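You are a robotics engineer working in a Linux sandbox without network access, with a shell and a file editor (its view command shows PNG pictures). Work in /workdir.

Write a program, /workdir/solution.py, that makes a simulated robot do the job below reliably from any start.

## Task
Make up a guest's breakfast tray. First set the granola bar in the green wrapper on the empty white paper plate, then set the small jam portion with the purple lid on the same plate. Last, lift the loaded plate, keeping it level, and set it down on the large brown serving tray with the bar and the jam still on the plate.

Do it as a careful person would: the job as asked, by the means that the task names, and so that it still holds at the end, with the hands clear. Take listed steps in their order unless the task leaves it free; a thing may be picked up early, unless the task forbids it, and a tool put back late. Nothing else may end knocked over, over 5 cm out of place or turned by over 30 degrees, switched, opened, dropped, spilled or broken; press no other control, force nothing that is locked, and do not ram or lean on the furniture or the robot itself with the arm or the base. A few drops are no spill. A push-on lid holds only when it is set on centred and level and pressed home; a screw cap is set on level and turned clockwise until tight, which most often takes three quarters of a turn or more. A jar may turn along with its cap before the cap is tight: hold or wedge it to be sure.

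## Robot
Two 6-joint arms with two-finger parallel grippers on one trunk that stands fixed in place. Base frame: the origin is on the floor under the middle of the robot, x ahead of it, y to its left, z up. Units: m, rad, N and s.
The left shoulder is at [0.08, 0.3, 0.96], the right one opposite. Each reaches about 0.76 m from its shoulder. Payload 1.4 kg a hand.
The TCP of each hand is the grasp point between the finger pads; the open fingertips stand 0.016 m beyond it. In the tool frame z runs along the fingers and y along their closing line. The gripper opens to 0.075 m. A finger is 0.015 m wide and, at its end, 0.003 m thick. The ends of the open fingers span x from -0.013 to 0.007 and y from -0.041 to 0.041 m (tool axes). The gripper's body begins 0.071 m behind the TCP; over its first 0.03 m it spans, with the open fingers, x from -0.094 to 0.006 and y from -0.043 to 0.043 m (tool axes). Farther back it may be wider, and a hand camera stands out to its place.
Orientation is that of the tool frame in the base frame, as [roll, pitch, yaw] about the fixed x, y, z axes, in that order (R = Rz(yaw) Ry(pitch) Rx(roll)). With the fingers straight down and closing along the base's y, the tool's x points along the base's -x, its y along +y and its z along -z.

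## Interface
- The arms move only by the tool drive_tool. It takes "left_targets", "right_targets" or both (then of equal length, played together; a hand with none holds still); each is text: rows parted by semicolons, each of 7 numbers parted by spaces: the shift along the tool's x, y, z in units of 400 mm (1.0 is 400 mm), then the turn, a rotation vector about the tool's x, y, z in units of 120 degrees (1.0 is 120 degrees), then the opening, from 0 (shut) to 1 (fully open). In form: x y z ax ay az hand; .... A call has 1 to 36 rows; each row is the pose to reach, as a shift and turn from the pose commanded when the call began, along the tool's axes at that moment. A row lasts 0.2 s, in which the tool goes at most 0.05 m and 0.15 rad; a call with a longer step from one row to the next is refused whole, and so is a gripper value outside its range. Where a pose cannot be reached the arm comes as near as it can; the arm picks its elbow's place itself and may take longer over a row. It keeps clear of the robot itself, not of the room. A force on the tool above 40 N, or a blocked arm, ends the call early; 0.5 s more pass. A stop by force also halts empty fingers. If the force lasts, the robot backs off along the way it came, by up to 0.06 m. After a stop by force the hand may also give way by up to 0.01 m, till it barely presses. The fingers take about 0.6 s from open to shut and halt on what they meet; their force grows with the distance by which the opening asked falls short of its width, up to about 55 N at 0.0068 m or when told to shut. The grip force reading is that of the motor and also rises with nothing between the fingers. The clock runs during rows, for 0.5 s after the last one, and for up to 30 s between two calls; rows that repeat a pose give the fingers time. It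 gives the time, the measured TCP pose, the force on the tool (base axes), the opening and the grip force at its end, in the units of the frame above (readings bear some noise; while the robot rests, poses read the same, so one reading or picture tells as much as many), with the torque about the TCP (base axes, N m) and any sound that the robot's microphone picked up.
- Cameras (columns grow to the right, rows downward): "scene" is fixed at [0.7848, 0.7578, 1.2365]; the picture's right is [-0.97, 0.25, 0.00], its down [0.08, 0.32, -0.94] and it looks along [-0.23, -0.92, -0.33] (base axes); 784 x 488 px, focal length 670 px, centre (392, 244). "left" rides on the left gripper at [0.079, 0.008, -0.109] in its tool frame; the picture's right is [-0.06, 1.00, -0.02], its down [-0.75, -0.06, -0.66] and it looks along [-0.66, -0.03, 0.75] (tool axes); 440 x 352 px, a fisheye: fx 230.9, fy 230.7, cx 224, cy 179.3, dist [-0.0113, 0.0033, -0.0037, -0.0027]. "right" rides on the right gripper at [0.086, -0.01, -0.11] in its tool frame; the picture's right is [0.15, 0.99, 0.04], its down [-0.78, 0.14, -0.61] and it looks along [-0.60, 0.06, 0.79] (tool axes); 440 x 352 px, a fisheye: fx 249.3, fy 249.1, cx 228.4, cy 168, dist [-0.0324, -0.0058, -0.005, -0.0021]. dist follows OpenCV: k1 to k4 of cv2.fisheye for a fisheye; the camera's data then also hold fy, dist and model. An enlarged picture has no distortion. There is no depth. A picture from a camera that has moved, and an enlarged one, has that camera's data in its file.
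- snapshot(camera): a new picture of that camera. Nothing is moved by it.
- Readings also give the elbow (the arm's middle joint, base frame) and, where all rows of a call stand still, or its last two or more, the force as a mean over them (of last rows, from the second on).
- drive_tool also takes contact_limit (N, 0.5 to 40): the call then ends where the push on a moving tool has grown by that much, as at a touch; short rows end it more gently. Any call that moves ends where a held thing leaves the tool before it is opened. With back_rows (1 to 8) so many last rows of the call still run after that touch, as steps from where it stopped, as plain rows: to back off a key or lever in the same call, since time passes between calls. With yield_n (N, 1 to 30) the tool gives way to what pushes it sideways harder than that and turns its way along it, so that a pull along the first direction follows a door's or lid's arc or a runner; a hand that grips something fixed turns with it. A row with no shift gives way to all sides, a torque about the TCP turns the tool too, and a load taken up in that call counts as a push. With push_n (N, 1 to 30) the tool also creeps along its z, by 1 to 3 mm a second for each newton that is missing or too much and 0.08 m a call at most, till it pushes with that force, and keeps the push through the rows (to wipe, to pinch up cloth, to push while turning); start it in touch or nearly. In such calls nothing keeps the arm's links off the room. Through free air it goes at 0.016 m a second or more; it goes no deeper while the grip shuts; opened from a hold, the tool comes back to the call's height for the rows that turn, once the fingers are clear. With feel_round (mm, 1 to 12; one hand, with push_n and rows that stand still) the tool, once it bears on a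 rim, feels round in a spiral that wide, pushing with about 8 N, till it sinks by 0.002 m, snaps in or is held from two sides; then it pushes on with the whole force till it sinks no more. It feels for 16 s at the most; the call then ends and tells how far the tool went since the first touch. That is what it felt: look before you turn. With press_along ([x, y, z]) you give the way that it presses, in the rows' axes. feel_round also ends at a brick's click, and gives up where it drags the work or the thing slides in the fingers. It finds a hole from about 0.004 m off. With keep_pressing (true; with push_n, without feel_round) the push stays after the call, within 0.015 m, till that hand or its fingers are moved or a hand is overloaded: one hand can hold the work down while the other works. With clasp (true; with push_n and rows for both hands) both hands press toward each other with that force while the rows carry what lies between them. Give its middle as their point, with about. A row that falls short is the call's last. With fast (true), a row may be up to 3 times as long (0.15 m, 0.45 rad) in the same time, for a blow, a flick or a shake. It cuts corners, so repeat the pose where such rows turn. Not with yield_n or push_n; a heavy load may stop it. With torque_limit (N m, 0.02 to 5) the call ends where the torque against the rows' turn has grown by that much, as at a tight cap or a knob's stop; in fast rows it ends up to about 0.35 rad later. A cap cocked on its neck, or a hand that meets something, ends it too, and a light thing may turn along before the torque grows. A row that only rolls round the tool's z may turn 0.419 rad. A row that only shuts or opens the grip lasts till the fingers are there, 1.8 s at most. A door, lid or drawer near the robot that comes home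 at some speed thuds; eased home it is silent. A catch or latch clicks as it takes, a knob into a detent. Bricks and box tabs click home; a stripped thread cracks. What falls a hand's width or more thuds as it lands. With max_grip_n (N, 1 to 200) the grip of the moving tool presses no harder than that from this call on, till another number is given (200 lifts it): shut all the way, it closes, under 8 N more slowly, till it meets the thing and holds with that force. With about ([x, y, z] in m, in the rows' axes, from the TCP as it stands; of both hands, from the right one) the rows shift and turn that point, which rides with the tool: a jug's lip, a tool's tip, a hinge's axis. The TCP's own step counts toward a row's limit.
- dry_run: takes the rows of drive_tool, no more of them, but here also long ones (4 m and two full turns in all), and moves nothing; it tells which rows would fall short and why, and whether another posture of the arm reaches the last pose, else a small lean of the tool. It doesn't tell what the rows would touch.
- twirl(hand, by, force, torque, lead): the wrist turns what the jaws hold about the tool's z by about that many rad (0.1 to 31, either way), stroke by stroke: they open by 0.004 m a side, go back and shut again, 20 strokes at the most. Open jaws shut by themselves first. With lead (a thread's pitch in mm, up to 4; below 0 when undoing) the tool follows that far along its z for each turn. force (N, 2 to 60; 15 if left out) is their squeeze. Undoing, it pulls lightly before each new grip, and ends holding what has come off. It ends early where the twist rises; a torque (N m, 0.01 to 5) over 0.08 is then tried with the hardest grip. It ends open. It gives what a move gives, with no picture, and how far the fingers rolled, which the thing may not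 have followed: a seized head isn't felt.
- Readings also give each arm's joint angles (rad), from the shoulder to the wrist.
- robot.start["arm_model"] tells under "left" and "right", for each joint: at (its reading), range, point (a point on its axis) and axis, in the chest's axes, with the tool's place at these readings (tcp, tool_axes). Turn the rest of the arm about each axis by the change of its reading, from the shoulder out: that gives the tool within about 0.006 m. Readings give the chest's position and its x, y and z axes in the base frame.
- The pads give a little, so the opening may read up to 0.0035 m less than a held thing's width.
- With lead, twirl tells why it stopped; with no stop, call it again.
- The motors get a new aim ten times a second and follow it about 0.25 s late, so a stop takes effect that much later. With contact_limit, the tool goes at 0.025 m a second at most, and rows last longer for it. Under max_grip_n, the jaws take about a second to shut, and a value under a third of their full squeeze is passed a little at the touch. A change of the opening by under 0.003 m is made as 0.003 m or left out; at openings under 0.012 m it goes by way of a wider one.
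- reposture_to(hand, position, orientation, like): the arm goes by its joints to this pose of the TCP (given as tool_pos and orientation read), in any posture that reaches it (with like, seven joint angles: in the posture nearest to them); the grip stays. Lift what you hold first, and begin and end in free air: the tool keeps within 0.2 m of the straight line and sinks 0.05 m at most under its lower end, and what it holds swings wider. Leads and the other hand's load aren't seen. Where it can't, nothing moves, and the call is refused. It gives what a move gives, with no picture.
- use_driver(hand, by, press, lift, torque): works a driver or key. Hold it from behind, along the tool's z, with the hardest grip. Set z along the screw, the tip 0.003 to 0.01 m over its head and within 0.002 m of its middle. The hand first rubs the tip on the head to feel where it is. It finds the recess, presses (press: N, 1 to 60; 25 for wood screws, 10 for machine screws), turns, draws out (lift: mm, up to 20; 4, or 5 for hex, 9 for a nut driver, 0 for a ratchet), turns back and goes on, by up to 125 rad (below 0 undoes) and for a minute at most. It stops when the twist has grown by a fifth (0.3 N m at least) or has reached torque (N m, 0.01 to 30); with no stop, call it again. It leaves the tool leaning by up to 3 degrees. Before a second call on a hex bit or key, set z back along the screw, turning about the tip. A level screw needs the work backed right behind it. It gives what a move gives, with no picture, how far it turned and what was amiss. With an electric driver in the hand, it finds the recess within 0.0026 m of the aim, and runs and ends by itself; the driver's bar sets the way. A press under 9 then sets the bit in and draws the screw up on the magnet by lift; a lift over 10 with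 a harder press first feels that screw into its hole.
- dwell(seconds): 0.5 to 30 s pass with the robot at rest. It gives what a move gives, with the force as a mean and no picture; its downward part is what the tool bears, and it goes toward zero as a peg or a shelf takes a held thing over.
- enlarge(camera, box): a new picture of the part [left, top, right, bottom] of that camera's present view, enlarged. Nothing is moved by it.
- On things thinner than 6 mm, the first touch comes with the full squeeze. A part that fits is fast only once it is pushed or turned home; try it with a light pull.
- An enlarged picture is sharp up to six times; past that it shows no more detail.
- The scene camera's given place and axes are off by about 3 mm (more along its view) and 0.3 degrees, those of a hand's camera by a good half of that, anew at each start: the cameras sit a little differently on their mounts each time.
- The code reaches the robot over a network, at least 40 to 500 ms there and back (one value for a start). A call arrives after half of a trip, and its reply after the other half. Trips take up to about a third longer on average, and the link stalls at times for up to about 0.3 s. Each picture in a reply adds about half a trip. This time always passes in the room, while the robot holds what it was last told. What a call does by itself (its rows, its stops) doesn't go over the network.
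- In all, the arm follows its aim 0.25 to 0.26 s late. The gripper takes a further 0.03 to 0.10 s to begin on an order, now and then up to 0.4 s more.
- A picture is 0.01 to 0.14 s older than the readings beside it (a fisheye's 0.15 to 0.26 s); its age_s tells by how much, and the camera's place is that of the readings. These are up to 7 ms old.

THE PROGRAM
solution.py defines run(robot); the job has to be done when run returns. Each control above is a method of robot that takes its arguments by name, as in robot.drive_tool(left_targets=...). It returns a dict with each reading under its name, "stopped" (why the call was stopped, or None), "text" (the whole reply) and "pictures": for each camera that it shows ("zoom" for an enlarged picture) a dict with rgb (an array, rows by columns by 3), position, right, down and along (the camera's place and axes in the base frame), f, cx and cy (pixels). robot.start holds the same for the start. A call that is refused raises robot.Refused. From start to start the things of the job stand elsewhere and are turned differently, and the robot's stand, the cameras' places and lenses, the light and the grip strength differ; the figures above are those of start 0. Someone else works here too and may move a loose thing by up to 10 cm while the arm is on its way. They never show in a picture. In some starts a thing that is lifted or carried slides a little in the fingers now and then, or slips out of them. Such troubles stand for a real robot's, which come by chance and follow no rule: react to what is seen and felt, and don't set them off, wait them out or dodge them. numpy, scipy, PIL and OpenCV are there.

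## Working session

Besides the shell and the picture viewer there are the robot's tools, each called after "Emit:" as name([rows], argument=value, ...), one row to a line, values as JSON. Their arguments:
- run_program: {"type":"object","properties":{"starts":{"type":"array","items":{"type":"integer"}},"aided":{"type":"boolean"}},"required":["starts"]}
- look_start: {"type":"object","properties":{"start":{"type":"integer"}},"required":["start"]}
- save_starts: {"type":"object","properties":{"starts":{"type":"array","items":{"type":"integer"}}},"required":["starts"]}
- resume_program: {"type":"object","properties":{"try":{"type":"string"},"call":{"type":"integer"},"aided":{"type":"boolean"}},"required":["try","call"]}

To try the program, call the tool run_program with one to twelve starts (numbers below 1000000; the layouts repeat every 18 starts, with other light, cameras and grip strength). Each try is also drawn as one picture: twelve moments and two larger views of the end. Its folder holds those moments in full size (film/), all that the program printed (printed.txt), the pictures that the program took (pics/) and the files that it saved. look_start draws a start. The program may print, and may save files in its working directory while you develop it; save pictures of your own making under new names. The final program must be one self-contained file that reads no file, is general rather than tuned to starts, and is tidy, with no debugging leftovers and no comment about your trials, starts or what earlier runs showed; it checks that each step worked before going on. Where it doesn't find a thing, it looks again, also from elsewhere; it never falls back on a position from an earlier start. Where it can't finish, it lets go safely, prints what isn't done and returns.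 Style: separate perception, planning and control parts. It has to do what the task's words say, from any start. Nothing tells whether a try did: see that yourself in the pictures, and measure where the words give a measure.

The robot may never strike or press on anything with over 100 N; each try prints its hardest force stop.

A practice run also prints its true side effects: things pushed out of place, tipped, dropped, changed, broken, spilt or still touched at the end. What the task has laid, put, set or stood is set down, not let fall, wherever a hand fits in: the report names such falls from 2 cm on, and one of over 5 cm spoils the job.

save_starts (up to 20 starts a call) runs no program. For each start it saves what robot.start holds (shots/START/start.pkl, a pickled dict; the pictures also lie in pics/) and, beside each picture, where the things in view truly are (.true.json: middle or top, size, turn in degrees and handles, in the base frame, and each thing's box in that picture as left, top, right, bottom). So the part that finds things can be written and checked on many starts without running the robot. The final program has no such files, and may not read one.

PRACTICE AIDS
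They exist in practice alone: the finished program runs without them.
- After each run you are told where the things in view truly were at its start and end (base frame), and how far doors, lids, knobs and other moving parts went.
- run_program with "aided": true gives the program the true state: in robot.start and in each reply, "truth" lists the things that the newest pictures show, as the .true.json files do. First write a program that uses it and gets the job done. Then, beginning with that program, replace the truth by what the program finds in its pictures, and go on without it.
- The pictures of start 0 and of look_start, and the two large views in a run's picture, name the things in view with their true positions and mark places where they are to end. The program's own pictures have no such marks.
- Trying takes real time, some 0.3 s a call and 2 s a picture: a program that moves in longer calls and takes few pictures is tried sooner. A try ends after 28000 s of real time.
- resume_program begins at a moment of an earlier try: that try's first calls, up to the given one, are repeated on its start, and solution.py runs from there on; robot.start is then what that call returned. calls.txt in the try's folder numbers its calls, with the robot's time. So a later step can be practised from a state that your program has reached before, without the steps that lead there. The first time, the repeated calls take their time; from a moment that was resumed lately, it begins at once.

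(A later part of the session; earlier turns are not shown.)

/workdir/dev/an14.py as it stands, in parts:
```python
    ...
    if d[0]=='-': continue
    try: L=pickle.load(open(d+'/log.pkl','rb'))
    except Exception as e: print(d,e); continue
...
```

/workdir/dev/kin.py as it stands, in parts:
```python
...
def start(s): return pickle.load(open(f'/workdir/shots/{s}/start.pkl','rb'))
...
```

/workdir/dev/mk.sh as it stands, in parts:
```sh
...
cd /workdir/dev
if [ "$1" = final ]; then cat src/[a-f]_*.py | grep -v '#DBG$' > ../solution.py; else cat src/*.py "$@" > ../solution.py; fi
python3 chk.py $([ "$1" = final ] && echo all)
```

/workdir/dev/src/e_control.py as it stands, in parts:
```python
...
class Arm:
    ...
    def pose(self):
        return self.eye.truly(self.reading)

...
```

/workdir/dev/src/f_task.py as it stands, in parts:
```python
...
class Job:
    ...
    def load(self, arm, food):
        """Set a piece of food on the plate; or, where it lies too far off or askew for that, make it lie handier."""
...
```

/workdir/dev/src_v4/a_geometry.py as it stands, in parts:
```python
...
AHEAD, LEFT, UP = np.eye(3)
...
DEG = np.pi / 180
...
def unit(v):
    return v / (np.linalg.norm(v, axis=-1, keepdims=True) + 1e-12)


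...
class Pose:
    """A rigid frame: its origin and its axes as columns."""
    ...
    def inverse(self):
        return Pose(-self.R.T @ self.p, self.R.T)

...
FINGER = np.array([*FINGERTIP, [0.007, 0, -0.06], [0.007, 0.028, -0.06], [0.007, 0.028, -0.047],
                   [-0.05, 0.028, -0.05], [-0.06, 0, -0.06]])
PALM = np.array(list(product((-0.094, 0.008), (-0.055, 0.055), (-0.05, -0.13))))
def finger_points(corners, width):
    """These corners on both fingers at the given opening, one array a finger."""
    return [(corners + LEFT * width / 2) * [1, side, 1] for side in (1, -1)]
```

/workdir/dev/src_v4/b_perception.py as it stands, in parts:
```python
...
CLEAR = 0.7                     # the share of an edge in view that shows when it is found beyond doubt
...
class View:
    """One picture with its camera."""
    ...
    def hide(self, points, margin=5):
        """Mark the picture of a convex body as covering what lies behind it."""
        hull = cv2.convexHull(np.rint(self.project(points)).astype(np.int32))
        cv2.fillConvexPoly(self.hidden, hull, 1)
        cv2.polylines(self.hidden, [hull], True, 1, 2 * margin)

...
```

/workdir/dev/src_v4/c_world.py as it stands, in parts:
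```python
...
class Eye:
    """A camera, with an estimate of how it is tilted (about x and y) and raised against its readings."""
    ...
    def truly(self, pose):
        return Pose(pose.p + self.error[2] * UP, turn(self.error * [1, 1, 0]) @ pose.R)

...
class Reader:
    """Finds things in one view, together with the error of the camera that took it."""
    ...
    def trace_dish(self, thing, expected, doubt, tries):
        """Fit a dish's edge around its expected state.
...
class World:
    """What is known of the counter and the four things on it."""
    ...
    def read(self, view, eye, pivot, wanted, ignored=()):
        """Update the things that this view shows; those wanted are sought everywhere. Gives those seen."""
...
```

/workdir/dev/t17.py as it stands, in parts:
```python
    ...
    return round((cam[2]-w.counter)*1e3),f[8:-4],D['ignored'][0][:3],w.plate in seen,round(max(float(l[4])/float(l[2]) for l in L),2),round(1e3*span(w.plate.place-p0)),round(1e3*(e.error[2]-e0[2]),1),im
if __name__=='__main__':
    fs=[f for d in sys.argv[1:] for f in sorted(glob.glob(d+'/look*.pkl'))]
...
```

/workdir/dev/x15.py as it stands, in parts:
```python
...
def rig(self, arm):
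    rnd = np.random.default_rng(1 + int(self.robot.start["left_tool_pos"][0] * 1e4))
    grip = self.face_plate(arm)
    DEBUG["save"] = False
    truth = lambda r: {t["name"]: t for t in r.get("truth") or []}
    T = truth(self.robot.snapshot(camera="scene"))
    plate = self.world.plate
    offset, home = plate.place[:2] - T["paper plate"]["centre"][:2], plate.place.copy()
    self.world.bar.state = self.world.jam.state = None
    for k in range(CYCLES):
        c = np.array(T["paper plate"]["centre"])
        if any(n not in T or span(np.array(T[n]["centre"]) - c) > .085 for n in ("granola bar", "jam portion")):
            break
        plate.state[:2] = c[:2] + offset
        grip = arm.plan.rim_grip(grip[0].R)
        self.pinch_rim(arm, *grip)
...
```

```bash
cd /workdir/dev && cat x15.py && ls ../runs | grep '^080' && cat > t18.py <<'EOF'
import sys, pickle, glob, numpy as np
from multiprocessing import Pool
src = "".join(open(f).read() for f in sorted(glob.glob('src/[a-f]_*.py')))
src = "\n".join(l for l in src.split("\n") if not l.endswith('#DBG'))
exec(src)
def fit(world, view, hand, held, doubt, tries):
    closing = hand.R[:, 1] * np.sign(hand.R[2, 1])
    tilt = np.arccos(closing[2]) * unit(np.cross(UP, closing))
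    pinch = replace(world.plate, state=np.array([*hand.p, 0, 1, *tilt[:2]]))
    in_pinch = pinch.pose.inverse() @ hand @ held
    pinch.shape = in_pinch(world.plate.shape)
    reader = Reader(view, Eye("hand", [0.2 * DEG, 0.2 * DEG, 0.001]), hand.p, world.counter)
    sighting, _, shown, traced = reader.trace_dish(pinch, pinch.state, doubt, tries)
    pinch.state = sighting.state
    return hand.inverse() @ pinch.pose @ in_pinch, shown, traced
def one(a):
    name, k, e = a
    world = World(0.96); world.counter = e['counter']
    hand, held = Pose(*e['hand']), Pose(*e['held'])
    view = View(e['pic'])
    for part in (*finger_points(FINGER, e['width']), PALM):
        view.hide(hand(part))
    eye = Eye('x', [1,1,1]); eye.error = e['error']
    t = e['truth'].get('paper plate')
    out = f"{name} {k:2d} true t{t['tilt'] if isinstance(t,dict) else t[2]} "
    for doubt, tries in ((np.array([0.004, 0.004, 0.003, 9 * DEG, 0, 2 * DEG, 2 * DEG]), 8000), (np.array([0.006, 0.006, 0.004, 9 * DEG, 0, 6 * DEG, 6 * DEG]), 25000)):
        h, shown, traced = fit(world, view, hand, held, doubt, tries)
        w = eye.truly(hand) @ h
        tc = np.array(t['centre'] if isinstance(t,dict) else t[0])
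        out += f"| tilt {np.degrees(np.arccos(w.R[2,2])):5.1f} d {np.round((w(np.array([0,0,0.0085]))-tc)*1e3)} {traced:.2f}/{shown:.2f} {'OK ' if traced > max(CLEAR*shown, .36) else 'rej'}"
    return out + f" W {e['W'][-1]}"
if __name__ == '__main__':
    jobs = [(d.split('_start')[1], k, e) for d in sorted(glob.glob('../runs/080_*')) if glob.glob(d+'/log.pkl') for k, e in enumerate(pickle.load(open(d+'/log.pkl','rb')))]
    print(jobs[0][2]['truth'])
    with Pool(8) as p:
        for l in p.imap(one, jobs): print(l)
EOF
nproc; OMP_NUM_THREADS=1 python3 t18.py
```

```text
LOG = []
CYCLES = 14


def closeup(*a, **k):
    pass


def rig(self, arm):
    rnd = np.random.default_rng(1 + int(self.robot.start["left_tool_pos"][0] * 1e4))
    grip = self.face_plate(arm)
    DEBUG["save"] = False
    truth = lambda r: {t["name"]: t for t in r.get("truth") or []}
    T = truth(self.robot.snapshot(camera="scene"))
    plate = self.world.plate
    offset, home = plate.place[:2] - T["paper plate"]["centre"][:2], plate.place.copy()
    self.world.bar.state = self.world.jam.state = None
    for k in range(CYCLES):
        c = np.array(T["paper plate"]["centre"])
        if any(n not in T or span(np.array(T[n]["centre"]) - c) > .085 for n in ("granola bar", "jam portion")):
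            break
        plate.state[:2] = c[:2] + offset
        grip = arm.plan.rim_grip(grip[0].R)
        self.pinch_rim(arm, *grip)
        source, inward = arm.pose, grip[1]
        held = arm.pose.inverse() @ plate.pose
        up = source.dipped(-LOADED_DROOP, source.p).shifted(.047 * UP)
        side = np.cross(UP, inward)
        back = (home - plate.place) * [1, 1, 0] - .006 * inward
        W = [(arm.width, arm.squeeze)]
        for y in (0, .06, .12, .06, 1e-9):
            f = arm.squeeze
            arm.move(up.shifted(y * side + bool(y) * back), STEADY if y else GENTLE)
            W.append((arm.width, arm.squeeze))
            if not arm.width > PINCHED_RIM:
                break
            if arm.squeeze < .65 * f:
                arm.firm_up()
        r = self.robot.snapshot(camera=arm.side)
        LOG.append(dict(pic=r["pictures"][arm.side], truth=truth(r), hand=(arm.reading.p, arm.reading.R), held=(held.p, held.R),
                        error=arm.eye.error.copy(), W=W, width=arm.width, counter=self.world.counter))
        pickle.dump(LOG, open("log.pkl", "wb"))
        arm.move(source.shifted(back - 0.001 * UP), GENTLE)
        self.draw_out(arm)
        T = truth(self.robot.snapshot(camera="scene"))
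    raise Unfinished("rig")


Job.serve = rig
080_start128
080_start130
080_start137
080_start140
080_start216
080_start28
080_start38
080_start40
2
{'granola bar': {'name': 'granola bar', 'centre': [0.634, -0.033, 0.905], 'size': [0.11, 0.035, 0.016], 'yaw': 169.0, 'tilt': 3, 'foot_top_z': [0.896, 0.914]}, 'paper plate': {'name': 'paper plate', 'centre': [0.631, -0.052, 0.901], 'size': [0.216, 0.216, 0.017], 'yaw': 13.0, 'tilt': 3, 'foot_top_z': [0.884, 0.917]}, 'jam portion': {'name': 'jam portion', 'centre': [0.594, -0.065, 0.914], 'size': [0.033, 0.045, 0.014], 'yaw': -11.0, 'tilt': 18, 'foot_top_z': [0.9, 0.928]}, 'serving tray': {'name': 'serving tray', 'centre': [0.739, -0.441, 0.869], 'size': [0.4, 0.3, 0.018], 'yaw': -92.0, 'tilt': 0, 'foot_top_z': [0.86, 0.878]}}
128  0 true t3 | tilt   2.7 d [ 6.  3. 18.] 0.32/0.60 rej| tilt   2.6 d [ 7.  3. 18.] 0.31/0.60 rej W (0.0033, 6.0)
128  1 true t4 | tilt   2.4 d [ 9.  7. 15.] 0.33/0.62 rej| tilt   2.5 d [ 9.  7. 15.] 0.32/0.63 rej W (0.003, 9.6)
128  2 true t6 | tilt   2.4 d [10.  6. 15.] 0.30/0.65 rej| tilt   2.6 d [10.  7. 15.] 0.31/0.63 rej W (0.0022, 7.6)
128  3 true t7 | tilt   2.8 d [ 3. 10. 20.] 0.32/0.63 rej| tilt   3.0 d [ 3. 10. 20.] 0.32/0.63 rej W (0.0022, 6.5)
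128  4 true t5 | tilt   2.4 d [ 7.  6. 16.] 0.34/0.63 rej| tilt   2.6 d [ 7.  6. 17.] 0.35/0.63 rej W (0.0022, 8.9)
128  5 true t6 | tilt   2.5 d [ 5. 14. 16.] 0.32/0.65 rej| tilt   2.4 d [ 6. 11. 16.] 0.31/0.63 rej W (0.0022, 7.0)
128  6 true t5 | tilt   2.9 d [ 6. 12. 15.] 0.32/0.70 rej| tilt   3.1 d [ 6. 14. 15.] 0.34/0.70 rej W (0.0022, 8.6)
128  7 true t4 | tilt   2.6 d [ 9.  3. 15.] 0.31/0.63 rej| tilt   2.6 d [ 9.  3. 15.] 0.31/0.63 rej W (0.0022, 9.5)
128  8 true t3 | tilt   2.9 d [ 9.  5. 15.] 0.33/0.62 rej| tilt   3.0 d [ 8.  4. 17.] 0.31/0.60 rej W (0.0022, 8.9)
128  9 true t3 | tilt   3.6 d [ 7.  4. 19.] 0.33/0.63 rej| tilt   3.2 d [ 7.  1. 19.] 0.31/0.62 rej W (0.0019, 9.6)
128 10 true t3 | tilt   2.9 d [ 6.  5. 18.] 0.35/0.62 rej| tilt   2.8 d [ 8.  4. 17.] 0.30/0.62 rej W (0.0019, 9.1)
128 11 true t3 | tilt   2.8 d [ 9.  2. 16.] 0.31/0.62 rej| tilt   3.2 d [ 9.  3. 16.] 0.34/0.63 rej W (0.0022, 8.1)
128 12 true t3 | tilt   3.0 d [ 9.  3. 16.] 0.35/0.62 rej| tilt   3.2 d [ 9.  3. 17.] 0.34/0.62 rej W (0.0022, 9.8)
128 13 true t3 | tilt   2.6 d [10.  1. 16.] 0.30/0.63 rej| tilt   2.7 d [10.  2. 16.] 0.29/0.63 rej W (0.0022, 10.0)
130  0 true t2 | tilt   4.6 d [ 8. -5.  4.] 0.30/0.60 rej| tilt   4.7 d [10. -4.  4.] 0.30/0.62 rej W (0.003, 11.4)
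130  1 true t3 | tilt   5.4 d [10. -6.  6.] 0.32/0.58 rej| tilt   5.6 d [12. -5.  6.] 0.31/0.58 rej W (0.003, 8.1)
130  2 true t10 | tilt   3.7 d [  8. -10.  22.] 0.29/0.62 rej| tilt   7.4 d [ 7. -8. 25.] 0.33/0.62 rej W (0.0027, 8.0)
130  3 true t3 | tilt   5.9 d [ 8. -4.  5.] 0.32/0.58 rej| tilt   8.2 d [11. -9. 10.] 0.31/0.62 rej W (0.0022, 8.3)
130  4 true t4 | tilt   5.6 d [ 6. -1. 13.] 0.35/0.65 rej| tilt   6.1 d [ 8. -0. 13.] 0.36/0.65 rej W (0.0022, 8.2)
130  5 true t3 | tilt   6.7 d [ 9. -8.  4.] 0.26/0.58 rej| tilt   7.2 d [10.  2.  9.] 0.33/0.67 rej W (0.0022, 8.4)
130  6 true t4 | tilt   4.9 d [ 7. -4. 11.] 0.28/0.62 rej| tilt   7.5 d [11. -8. 15.] 0.32/0.62 rej W (0.0022, 8.4)
130  7 true t2 | tilt   6.3 d [ 10. -10.   5.] 0.27/0.58 rej| tilt   7.2 d [11. -1.  8.] 0.26/0.65 rej W (0.0022, 8.5)
130  8 true t2 | tilt   6.2 d [10. -8.  3.] 0.33/0.62 rej| tilt   5.3 d [10. -4.  4.] 0.29/0.62 rej W (0.0022, 7.8)
130  9 true t2 | tilt   5.5 d [ 9. -7.  6.] 0.32/0.62 rej| tilt   5.6 d [10. -6.  6.] 0.33/0.62 rej W (0.0022, 8.8)
130 10 true t7 | tilt   5.8 d [ 7. -6. 22.] 0.35/0.60 rej| tilt   8.0 d [ 12. -12.  23.] 0.33/0.60 rej W (0.0024, 9.8)
130 11 true t1 | tilt   5.0 d [ 7. -6.  5.] 0.30/0.60 rej| tilt   5.0 d [ 8. -6.  5.] 0.34/0.60 rej W (0.0022, 8.0)
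130 12 true t5 | tilt   4.4 d [ 7. -8. 15.] 0.33/0.62 rej| tilt   5.9 d [ 9. -5. 18.] 0.34/0.63 rej W (0.0022, 8.9)
130 13 true t5 | tilt   4.5 d [ 6. -4. 17.] 0.32/0.58 rej| tilt   5.4 d [ 7. -3. 18.] 0.32/0.58 rej W (0.0022, 8.8)
137  0 true t8 | tilt   4.0 d [-1.  1. 12.] 0.33/0.57 rej| tilt   4.4 d [-2.  5. 14.] 0.31/0.55 rej W (0.0025, 9.6)
137  1 true t2 | tilt   2.1 d [ 3. -2. -5.] 0.39/0.58 rej| tilt   4.2 d [ 4. -4. -1.] 0.31/0.63 rej W (0.002, 8.7)
137  2 true t3 | tilt   3.6 d [ 4. -3. -2.] 0.34/0.65 rej| tilt   3.3 d [ 4. -1. -6.] 0.36/0.62 rej W (0.002, 8.2)
137  3 true t9 | tilt   3.5 d [ 1. 14. 17.] 0.27/0.55 rej| tilt   6.1 d [ -1. -13.  -7.] 0.36/0.62 rej W (0.0022, 9.5)
137  4 true t2 | tilt   1.6 d [ 3. -2. -5.] 0.36/0.62 rej| tilt   3.4 d [3. 2. 2.] 0.35/0.60 rej W (0.002, 8.1)
137  5 true t11 | tilt   3.6 d [ 4.  0. 19.] 0.21/0.65 rej| tilt   3.1 d [ 1. 20. 21.] 0.26/0.55 rej W (0.0035, 5.6)
137  6 true t2 | tilt   1.6 d [ 4. -1. -6.] 0.45/0.60 OK | tilt   1.7 d [ 3. -1. -6.] 0.45/0.58 OK  W (0.002, 8.1)
137  7 true t2 | tilt   2.1 d [ 3. -1. -6.] 0.41/0.62 rej| tilt   2.1 d [ 3. -1. -6.] 0.39/0.60 rej W (0.002, 8.7)
137  8 true t7 | tilt   5.4 d [-1. -3. -6.] 0.43/0.60 OK | tilt   5.8 d [-2. -0. -6.] 0.40/0.58 rej W (0.0022, 9.3)
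137  9 true t1 | tilt   1.3 d [ 3. -3. -5.] 0.41/0.60 rej| tilt   1.3 d [ 3. -3. -5.] 0.40/0.60 rej W (0.002, 8.5)
137 10 true t2 | tilt   1.4 d [ 4. -1. -6.] 0.41/0.62 rej| tilt   4.2 d [ 5. -1.  0.] 0.33/0.63 rej W (0.002, 8.2)
137 11 true t2 | tilt   1.6 d [ 3. -2. -5.] 0.45/0.63 OK | tilt   1.6 d [ 3. -2. -5.] 0.46/0.63 OK  W (0.002, 8.5)
137 12 true t2 | tilt   1.8 d [ 3. -1. -6.] 0.45/0.62 OK | tilt   1.9 d [ 3. -1. -6.] 0.45/0.62 OK  W (0.002, 8.3)
137 13 true t9 | tilt   4.9 d [ 1. -3. 15.] 0.32/0.58 rej| tilt   4.6 d [-1.  7. 16.] 0.31/0.55 rej W (0.0022, 9.4)
140  0 true t4 | tilt   3.7 d [-1.  5.  1.] 0.53/0.63 OK | tilt   3.9 d [-2.  5.  2.] 0.55/0.65 OK  W (0.0029, 9.3)
140  1 true t5 | tilt   5.5 d [-3.  4.  1.] 0.57/0.70 OK | tilt   5.3 d [0. 4. 1.] 0.57/0.70 OK  W (0.0021, 9.8)
140  2 true t13 | tilt   3.9 d [-2.  8. 27.] 0.33/0.63 rej| tilt   4.1 d [-1.  8. 27.] 0.32/0.63 rej W (0.0038, 5.4)
140  3 true t12 | tilt   2.4 d [-4. 12. 21.] 0.29/0.60 rej| tilt   3.9 d [-4. 16. 23.] 0.36/0.63 rej W (0.0036, 5.6)
140  4 true t4 | tilt   4.7 d [-1.  5.  1.] 0.60/0.70 OK | tilt   4.8 d [-2.  4.  1.] 0.57/0.68 OK  W (0.0023, 9.6)
140  5 true t4 | tilt   5.0 d [-2.  5.  1.] 0.62/0.70 OK | tilt   5.2 d [-3.  5.  2.] 0.60/0.70 OK  W (0.0021, 9.5)
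140  6 true t6 | tilt   6.0 d [-2.  0.  2.] 0.43/0.58 OK | tilt   6.9 d [-7.  6.  2.] 0.45/0.62 OK  W (0.0021, 10.0)
140  7 true t12 | tilt   3.7 d [-9. 14. 26.] 0.35/0.62 rej| tilt   4.0 d [-9. 14. 26.] 0.36/0.63 rej W (0.0021, 11.4)
140  8 true t4 | tilt   4.7 d [-2.  4.  1.] 0.44/0.70 rej| tilt   4.4 d [-2.  4.  1.] 0.47/0.68 rej W (0.0025, 9.6)
140  9 true t5 | tilt   5.3 d [-3.  5.  1.] 0.60/0.70 OK | tilt   5.5 d [-4.  4.  1.] 0.58/0.70 OK  W (0.0021, 10.7)
140 10 true t4 | tilt   4.1 d [-1.  5.  1.] 0.46/0.63 OK | tilt   5.0 d [-1.  3.  2.] 0.40/0.62 rej W (0.0021, 9.9)
140 11 true t3 | tilt   3.6 d [-0.  5.  1.] 0.50/0.65 OK | tilt   3.7 d [-0.  5.  1.] 0.49/0.65 OK  W (0.0021, 10.3)
140 12 true t3 | tilt   2.7 d [-0.  5.  1.] 0.54/0.68 OK | tilt   2.8 d [-0.  5.  1.] 0.53/0.68 OK  W (0.0021, 9.9)
140 13 true t7 | tilt   6.1 d [-4.  9.  3.] 0.26/0.57 rej| tilt   6.8 d [-8. 26. 16.] 0.37/0.62 rej W (0.0021, 8.6)
216  0 true t3 | tilt   2.4 d [ 0.  3. 85.] 0.54/0.58 OK | tilt   2.7 d [ 2.  2. 85.] 0.53/0.57 OK  W (0.0021, 9.1)
216  1 true t2 | tilt   1.8 d [ 1.  3. 85.] 0.53/0.57 OK | tilt   1.9 d [ 2.  3. 85.] 0.53/0.57 OK  W (0.0021, 8.3)
216  2 true t12 | tilt   3.3 d [  5. -11. 111.] 0.23/0.53 rej| tilt  10.7 d [-6.  4. 87.] 0.54/0.58 OK  W (0.003, 8.7)
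216  3 true t5 | tilt   4.8 d [ 0.  3. 86.] 0.58/0.62 OK | tilt   5.0 d [ 1.  2. 86.] 0.55/0.58 OK  W (0.0021, 9.4)
216  4 true t3 | tilt   2.7 d [ 1.  3. 85.] 0.55/0.58 OK | tilt   2.8 d [ 1.  2. 85.] 0.52/0.57 OK  W (0.0022, 9.7)
216  5 true t5 | tilt   4.7 d [ 0.  3. 86.] 0.58/0.63 OK | tilt   4.9 d [ 1.  2. 86.] 0.57/0.62 OK  W (0.0021, 8.9)
216  6 true t13 | tilt   3.8 d [  3. -11. 115.] 0.20/0.55 rej| tilt  11.9 d [-6.  3. 88.] 0.52/0.58 OK  W (0.0032, 7.0)
216  7 true t2 | tilt   6.1 d [-0. -6. 99.] 0.23/0.52 rej| tilt   5.7 d [  5. -11.  99.] 0.29/0.53 rej W (0.0018, 30.6)
216  8 true t15 | tilt   3.3 d [ 10. -25. 115.] 0.24/0.57 rej| tilt   5.3 d [ 13. -27. 118.] 0.25/0.55 rej W (0.0027, 6.3)
216  9 true t5 | tilt   6.0 d [ 0. -2. 88.] 0.37/0.55 rej| tilt   5.1 d [ 0.  2. 86.] 0.36/0.57 rej W (0.0021, 9.4)
216 10 true t12 | tilt   4.0 d [  4.   3. 111.] 0.30/0.58 rej| tilt   5.5 d [  6.  -0. 113.] 0.32/0.57 rej W (0.0045, 5.6)
216 11 true t14 | tilt   4.6 d [ -2.   4. 117.] 0.31/0.55 rej| tilt   5.1 d [ -0.   3. 117.] 0.33/0.55 rej W (0.003, 7.5)
216 12 true t14 | tilt   5.1 d [ -1.   4. 117.] 0.34/0.57 rej| tilt   5.5 d [  1.   3. 117.] 0.34/0.57 rej W (0.0034, 8.6)
216 13 true t5 | tilt   4.7 d [ 1.  2. 86.] 0.35/0.55 rej| tilt   4.7 d [ 1.  2. 86.] 0.40/0.57 OK  W (0.0021, 8.8)
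28  0 true t3 | tilt   5.6 d [  2. -13.  20.] 0.24/0.47 rej| tilt   3.5 d [ 1. -5. 21.] 0.26/0.50 rej W (0.0021, 8.7)
28  1 true t5 | tilt   3.0 d [-1. -3. 27.] 0.25/0.53 rej| tilt   3.1 d [-1. -3. 28.] 0.28/0.53 rej W (0.0021, 9.4)
28  2 true t2 | tilt   4.7 d [  4. -14.  20.] 0.25/0.48 rej| tilt   3.1 d [-1. -2. 22.] 0.26/0.53 rej W (0.0021, 8.3)
28  3 true t1 | tilt   4.2 d [  5. -10.  17.] 0.26/0.48 rej| tilt   4.3 d [  6. -10.  17.] 0.27/0.50 rej W (0.0021, 8.1)
28  4 true t1 | tilt   4.3 d [  6. -10.  17.] 0.26/0.48 rej| tilt   4.4 d [  6. -10.  17.] 0.26/0.48 rej W (0.0021, 8.1)
28  5 true t2 | tilt   3.1 d [ 1. -3. 22.] 0.27/0.52 rej| tilt   3.2 d [ 1. -3. 22.] 0.27/0.53 rej W (0.0021, 7.9)
28  6 true t1 | tilt   3.2 d [ 2. -4. 20.] 0.25/0.53 rej| tilt   3.3 d [ 2. -3. 21.] 0.27/0.53 rej W (0.0021, 8.7)
28  7 true t1 | tilt   3.8 d [ 6. -9. 18.] 0.27/0.50 rej| tilt   6.6 d [  8. -11.  24.] 0.33/0.50 rej W (0.0021, 8.0)
28  8 true t1 | tilt   4.3 d [  6. -11.  18.] 0.25/0.48 rej| tilt   3.6 d [ 3. -1. 19.] 0.29/0.53 rej W (0.0021, 8.2)
28  9 true t1 | tilt   4.2 d [  6. -11.  18.] 0.24/0.47 rej| tilt   4.4 d [  7. -10.  18.] 0.27/0.50 rej W (0.0021, 8.1)
28 10 true t2 | tilt   2.2 d [ 0. -2. 12.] 0.41/0.52 OK | tilt   2.3 d [ 0. -2. 12.] 0.41/0.52 OK  W (0.0021, 7.7)
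28 11 true t12 | tilt   3.4 d [ 0. -7. 40.] 0.27/0.52 rej| tilt   3.9 d [ 1. -7. 40.] 0.23/0.52 rej W (0.0024, 9.6)
28 12 true t6 | tilt   3.2 d [ 0. -5. 31.] 0.27/0.52 rej| tilt   3.4 d [ 2. -6. 31.] 0.26/0.52 rej W (0.0024, 8.9)
28 13 true t1 | tilt   4.7 d [  7. -14.  16.] 0.28/0.50 rej| tilt   3.8 d [  6. -10.  17.] 0.26/0.48 rej W (0.0021, 8.8)
38  0 true t6 | tilt   2.9 d [  2. -10.  15.] 0.30/0.72 rej| tilt   3.3 d [  5. -13.  15.] 0.36/0.75 rej W (0.0026, 7.9)
38  1 true t6 | tilt   3.4 d [ 2. -2. 16.] 0.32/0.72 rej| tilt   2.8 d [  5. -13.  17.] 0.29/0.75 rej W (0.002, 9.7)
38  2 true t10 | tilt   5.7 d [  7. -25.  30.] 0.37/0.55 rej| tilt   5.4 d [  8. -23.  29.] 0.36/0.58 rej W (0.0023, 11.1)
38  3 true t13 | tilt   3.2 d [  4. -15.  28.] 0.34/0.72 rej| tilt   3.3 d [ 11. -25.  29.] 0.35/0.72 rej W (0.0026, 5.9)
38  4 true t13 | tilt   5.5 d [  7. -27.  33.] 0.31/0.62 rej| tilt   5.7 d [ 10. -28.  33.] 0.34/0.58 rej W (0.0026, 7.6)
38  5 true t9 | tilt   3.4 d [ 3. -5. 20.] 0.29/0.70 rej| tilt   4.3 d [ 6. -7. 20.] 0.34/0.70 rej W (0.0023, 11.0)
38  6 true t5 | tilt   3.1 d [ 1. -3. 15.] 0.34/0.72 rej| tilt   3.5 d [ 4. -7. 15.] 0.37/0.73 rej W (0.002, 10.2)
38  7 true t13 | tilt   5.0 d [  9. -23.  35.] 0.29/0.65 rej| tilt   5.5 d [  8. -29.  34.] 0.32/0.60 rej W (0.0026, 6.0)
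38  8 true t8 | tilt   3.4 d [ 4. -6. 21.] 0.31/0.72 rej| tilt   3.8 d [ 6. -9. 22.] 0.33/0.73 rej W (0.0023, 10.5)
38  9 true t8 | tilt   3.6 d [ 3. -5. 21.] 0.33/0.68 rej| tilt   4.1 d [ 5. -8. 21.] 0.34/0.68 rej W (0.0023, 11.0)
38 10 true t8 | tilt   3.4 d [ 3. -4. 21.] 0.34/0.72 rej| tilt   3.9 d [ 5. -8. 21.] 0.36/0.72 rej W (0.0023, 10.8)
38 11 true t13 | tilt   3.1 d [  3. -11.  28.] 0.37/0.67 rej| tilt   3.5 d [ 10. -15.  29.] 0.34/0.70 rej W (0.002, 5.2)
38 12 true t12 | tilt   2.2 d [ 11. -17.  29.] 0.26/0.73 rej| tilt   2.2 d [ 10. -24.  30.] 0.32/0.72 rej W (0.003, 6.2)
38 13 true t13 | tilt   3.0 d [  6. -11.  27.] 0.30/0.68 rej| tilt   3.6 d [ 15. -28.  35.] 0.32/0.65 rej W (0.0026, 7.2)
40  0 true t5 | tilt   5.3 d [2. 8. 0.] 0.58/0.65 OK | tilt   5.4 d [2. 8. 0.] 0.58/0.65 OK  W (0.0025, 6.5)
40  1 true t7 | tilt   6.9 d [-2.  7.  2.] 0.61/0.68 OK | tilt   7.0 d [-3.  7.  2.] 0.58/0.70 OK  W (0.0022, 9.1)
40  2 true t11 | tilt   9.9 d [-3.  8.  0.] 0.53/0.60 OK | tilt  10.2 d [-6.  8.  1.] 0.53/0.62 OK  W (0.0031, 5.2)
40  3 true t6 | tilt   6.3 d [1. 8. 1.] 0.56/0.62 OK | tilt   6.5 d [0. 8. 1.] 0.57/0.63 OK  W (0.0022, 9.0)
40  4 true t4 | tilt   4.0 d [2. 8. 1.] 0.57/0.67 OK | tilt   4.1 d [2. 8. 1.] 0.60/0.68 OK  W (0.002, 8.4)
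40  5 true t9 | tilt   8.9 d [-1.  9.  1.] 0.54/0.65 OK | tilt   9.2 d [-3.  8.  2.] 0.54/0.63 OK  W (0.0023, 10.3)
40  6 true t5 | tilt   5.5 d [0. 8. 1.] 0.56/0.63 OK | tilt   5.6 d [0. 8. 1.] 0.56/0.63 OK  W (0.0022, 9.2)
40  7 true t3 | tilt   3.4 d [3. 9. 0.] 0.56/0.63 OK | tilt   3.5 d [3. 8. 1.] 0.58/0.65 OK  W (0.0022, 8.9)
40  8 true t4 | tilt   4.5 d [2. 8. 0.] 0.54/0.62 OK | tilt   4.6 d [2. 8. 0.] 0.56/0.63 OK  W (0.0022, 8.7)
40  9 true t9 | tilt   8.9 d [-2.  8.  1.] 0.53/0.65 OK | tilt   9.2 d [-3.  8.  1.] 0.54/0.65 OK  W (0.0023, 9.6)
40 10 true t6 | tilt   6.6 d [1. 8. 1.] 0.56/0.65 OK | tilt   6.7 d [1. 8. 1.] 0.57/0.65 OK  W (0.0022, 9.1)
40 11 true t11 | tilt  10.0 d [-1. 13. -0.] 0.49/0.57 OK | tilt  10.3 d [-3. 12.  0.] 0.44/0.57 OK  W (0.0029, 5.0)
40 12 true t8 | tilt   8.1 d [-1.  8.  0.] 0.55/0.68 OK | tilt   8.4 d [-2.  7.  1.] 0.57/0.70 OK  W (0.0029, 7.2)
40 13 true t4 | tilt   4.0 d [3. 8. 0.] 0.53/0.62 OK | tilt   4.1 d [3. 8. 0.] 0.55/0.65 OK  W (0.0022, 9.0)
```

```bash
cd /workdir/dev && head -30 ../runs/080_start216/notes.txt | cut -c1-260; ls ../shots | wc -l; python3 - <<'EOF'
import json,glob,pickle,numpy as np
rows=[]
for d in sorted(glob.glob('../shots/*'), key=lambda s:int(s.split('/')[-1])):
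    f=glob.glob(d+'/pics/*scene*.true.json')
    if not f: continue
    T=json.load(open(f[0]))
    T=T if isinstance(T,list) else T.get('things',T)
    s=pickle.load(open(d+'/start.pkl','rb'))
    z=[t['foot_top_z'][0] for t in T if t['name'] in('paper plate','serving tray')]
    rows.append((int(d.split('/')[-1]),z[0] if z else None,s['chest position'][2]))
print(rows)
EOF
```

```text
plate shown 1 traced 0.4825 merit 0.05247 [ 0.6367 -0.2463]
plate accept? -1.652e-06 alone 6.273
tray shown 0.7833 traced 0.331 merit -0.02317 [ 0.6235 -0.4973]
granola bar [ 0.4825 -0.0992  0.8725] misfit 16.8 off 4.973 [46.25 17.5 ]
granola bar [ 0.4825 -0.0992  0.8725] misfit 4.832 off 0.9038 [46.25 17.5 ]
granola bar accept? 1.95 alone 4.832
jam portion [ 0.3935 -0.0677  0.8713] misfit 4.645 off 1.103 [30.25  9.75]
jam portion [ 0.3935 -0.0677  0.8713] misfit 4.927 off 1.375 [30.25  9.75]
jam portion accept? -0.3106 alone 4.645
LOOK 1 scene err [  0.0677   0.0552 -88.3934] +- [0.2313 0.2504 2.3867] | plate [ 0.639 -0.244  0.86   0.     1.001  0.     0.   ] | granola bar [ 0.498 -0.065  0.86  84.756  0.99   0.     0.   ] | jam portion [ 0.394 -0.069  0.86  66.583  0.942  0.     0.   ]
l t 8.9 true [0.2874 0.298  1.0335] lag [  4.6   0.1 -15. ] F [-0.4  0.  -0.8] elb 1.602 1.55 w 0.075 0.2 left hand out of reach, approached as far as the arm can: row 13 (row 13: joint 4 at its end (1 is at the shoulder); short by 0.009 m and 0.0 rad)
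l t 11.7 true [0.4772 0.2997 1.1346] lag [-2.9 -0.3  6.1] F [-9.8 -0.5 -8.7] elb 0.688 0.7 w 0.0261 0
r t 15.3 true [ 0.2862 -0.3016  1.0331] lag [  5.7   0.3 -15.4] F [ 2.5 -0.2  0.8] elb 1.604 1.55 w 0.075 0.1 right hand out of reach, approached as far as the arm can: row 13 (row 13: joint 4 at its end (1 is at the shoulder); short by 0.011 m and 0.0 rad)
r t 18.3 true [ 0.4614 -0.185   1.1308] lag [-2.5 -0.7  2.3] F [5.2 2.1 5.1] elb 0.714 0.7 w 0.0264 0.1
plate shown 0.85 traced 0.1726 merit -0.1289 [ 0.655  -0.2259]
plate shown 1 traced 0.6941 merit 0.04407 [0.5342 0.0215]
plate shown 1 traced 0.6921 merit 0.04214 [0.534  0.0218]
plate accept? -3.767e-06 alone 17.19
granola bar [0.6294 0.2019 0.9609] misfit 4.437 off 0.3187 [36.   16.25]
granola bar [0.6294 0.2019 0.9609] misfit 3.032 off 0.326 [36.   16.25]
granola bar accept? -2.963 alone 3.032
jam portion [0.5009 0.2229 0.9597] misfit 3.386 off 0.7506 [20.25 15.75]
jam portion [0.5009 0.2229 0.9597] misfit 4.212 off 1.137 [20.25 15.75]
jam portion accept? -2.798 alone 3.386
LOOK 2 right err [ 3.6489 -0.3319 55.213 ] +- [0.7113 0.8005 4.7173] | plate [0.534 0.021 0.948 0.    0.998 0.    0.   ] | granola bar [  0.634   0.213   0.948 100.352   0.998   0.      0.   ] | jam portion [ 0.5    0.22   0.949 19.836  0.945  0.     0.   ]
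r t 23.6 true [ 0.4785 -0.2998  1.1271] lag [-1.6  0.2 -1.4] F [3.6 1.1 2.2] elb 1.169 1.17 w 0.0264 0
l t 25.7 true [0.4535 0.1613 1.1372] lag [-3.2 -0.3  8.7] F [-5.6  3.5 -5.8] elb 0.679 0.7 w 0.0261 0.1
plate shown 1 traced 0.9316 merit 0.5816 [0.5389 0.0228]
plate accept? 2.696e-06 alone 12.3
granola bar [0.6301 0.205  0.9609] misfit 5.828 off 0.4266 [58.25 41.5 ]
116
[(0, 0.864, 0.9602), (1, 0.863, 0.9599), (2, 0.86, 0.96), (3, 0.869, 0.96), (4, 0.87, 0.96), (5, 0.858, 0.9602), (6, 0.861, 0.9601), (7, 0.859, 0.9601), (8, 0.867, 0.9599), (9, 0.858, 0.96), (10, 0.861, 0.96), (11, 0.875, 0.9599), (12, 0.872, 0.96), (13, 0.874, 0.9601), (14, 0.868, 0.9601), (15, 0.87, 0.96), (16, 0.873, 0.9601), (17, 0.857, 0.9599), (18, 0.864, 0.96), (19, 0.863, 0.9601), (20, 0.86, 0.9602), (21, 0.869, 0.9601), (22, 0.87, 0.96), (23, 0.858, 0.9602), (24, 0.861, 0.96), (25, 0.859, 0.9602), (26, 0.867, 0.9599), (27, 0.858, 0.96), (28, 0.861, 0.9599), (29, 0.875, 0.9602), (30, 0.872, 0.9598), (31, 0.874, 0.9602), (32, 0.868, 0.9599), (33, 0.87, 0.96), (34, 0.873, 0.9599), (35, 0.857, 0.96), (36, 0.864, 0.9598), (37, 0.863, 0.9602), (38, 0.86, 0.96), (39, 0.869, 0.9598), (40, 0.87, 0.9598), (41, 0.858, 0.9602), (42, 0.861, 0.9599), (43, 0.859, 0.9601), (44, 0.867, 0.9601), (45, 0.858, 0.96), (46, 0.861, 0.9598), (47, 0.875, 0.9601), (48, 0.872, 0.96), (49, 0.874, 0.9602), (50, 0.868, 0.9602), (51, 0.87, 0.96), (52, 0.873, 0.9599), (53, 0.857, 0.96), (54, 0.864, 0.96), (55, 0.863, 0.96), (56, 0.86, 0.96), (57, 0.869, 0.9598), (58, 0.87, 0.96), (59, 0.858, 0.96), (60, 0.861, 0.9599), (61, 0.859, 0.9602), (62, 0.867, 0.9602), (63, 0.858, 0.9602), (64, 0.861, 0.9599), (65, 0.875, 0.9599), (66, 0.872, 0.9599), (67, 0.874, 0.9601), (68, 0.868, 0.9601), (69, 0.87, 0.9599), (70, 0.873, 0.9599), (71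, 0.857, 0.9599), (72, 0.864, 0.9601), (73, 0.863, 0.9599), (74, 0.86, 0.9601), (75, 0.869, 0.9599), (76, 0.87, 0.9601), (77, 0.858, 0.9601), (78, 0.861, 0.9601), (79, 0.859, 0.9602), (80, 0.867, 0.96), (81, 0.858, 0.96), (82, 0.861, 0.96), (83, 0.875, 0.9601), (84, 0.872, 0.9598), (85, 0.874, 0.9602), (86, 0.868, 0.96), (87, 0.87, 0.9599), (88, 0.873, 0.96), (89, 0.857, 0.9599), (90, 0.864, 0.96), (91, 0.863, 0.9601), (92, 0.86, 0.96), (93, 0.869, 0.9601), (94, 0.87, 0.96), (95, 0.858, 0.96), (96, 0.861, 0.9602), (97, 0.859, 0.9601), (98, 0.867, 0.96), (99, 0.858, 0.9599), (100, 0.861, 0.96), (101, 0.875, 0.9599), (102, 0.872, 0.9601), (103, 0.874, 0.96), (104, 0.868, 0.9598), (105, 0.87, 0.9601), (106, 0.873, 0.9599), (107, 0.857, 0.9601), (108, 0.864, 0.9599), (109, 0.863, 0.9598), (110, 0.86, 0.9601), (111, 0.869, 0.9602), (112, 0.87, 0.9601), (113, 0.858, 0.96), (114, 0.861, 0.9601), (115, 0.859, 0.96)]
```

```bash
cd /workdir/dev && python3 - <<'EOF'
import pickle,cv2,numpy as np
rows=[]
for s,ks in ((128,(0,3)),(130,(0,2)),(28,(3,11)),(38,(6,3)),(216,(1,8)),(140,(1,2))):
    L=pickle.load(open(f'../runs/080_start{s}/log.pkl','rb'))
    for k in ks:
        im=L[k]['pic']['rgb'][...,::-1].copy()
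        cv2.putText(im,f"{s}/{k} t{L[k]['truth']['paper plate']['tilt']}",(5,20),0,.6,(0,255,0),2)
        rows.append(im)
cv2.imwrite('m1.png',np.vstack([np.hstack(rows[i:i+4]) for i in range(0,12,4)]))
EOF
```

```text
(no output)
```

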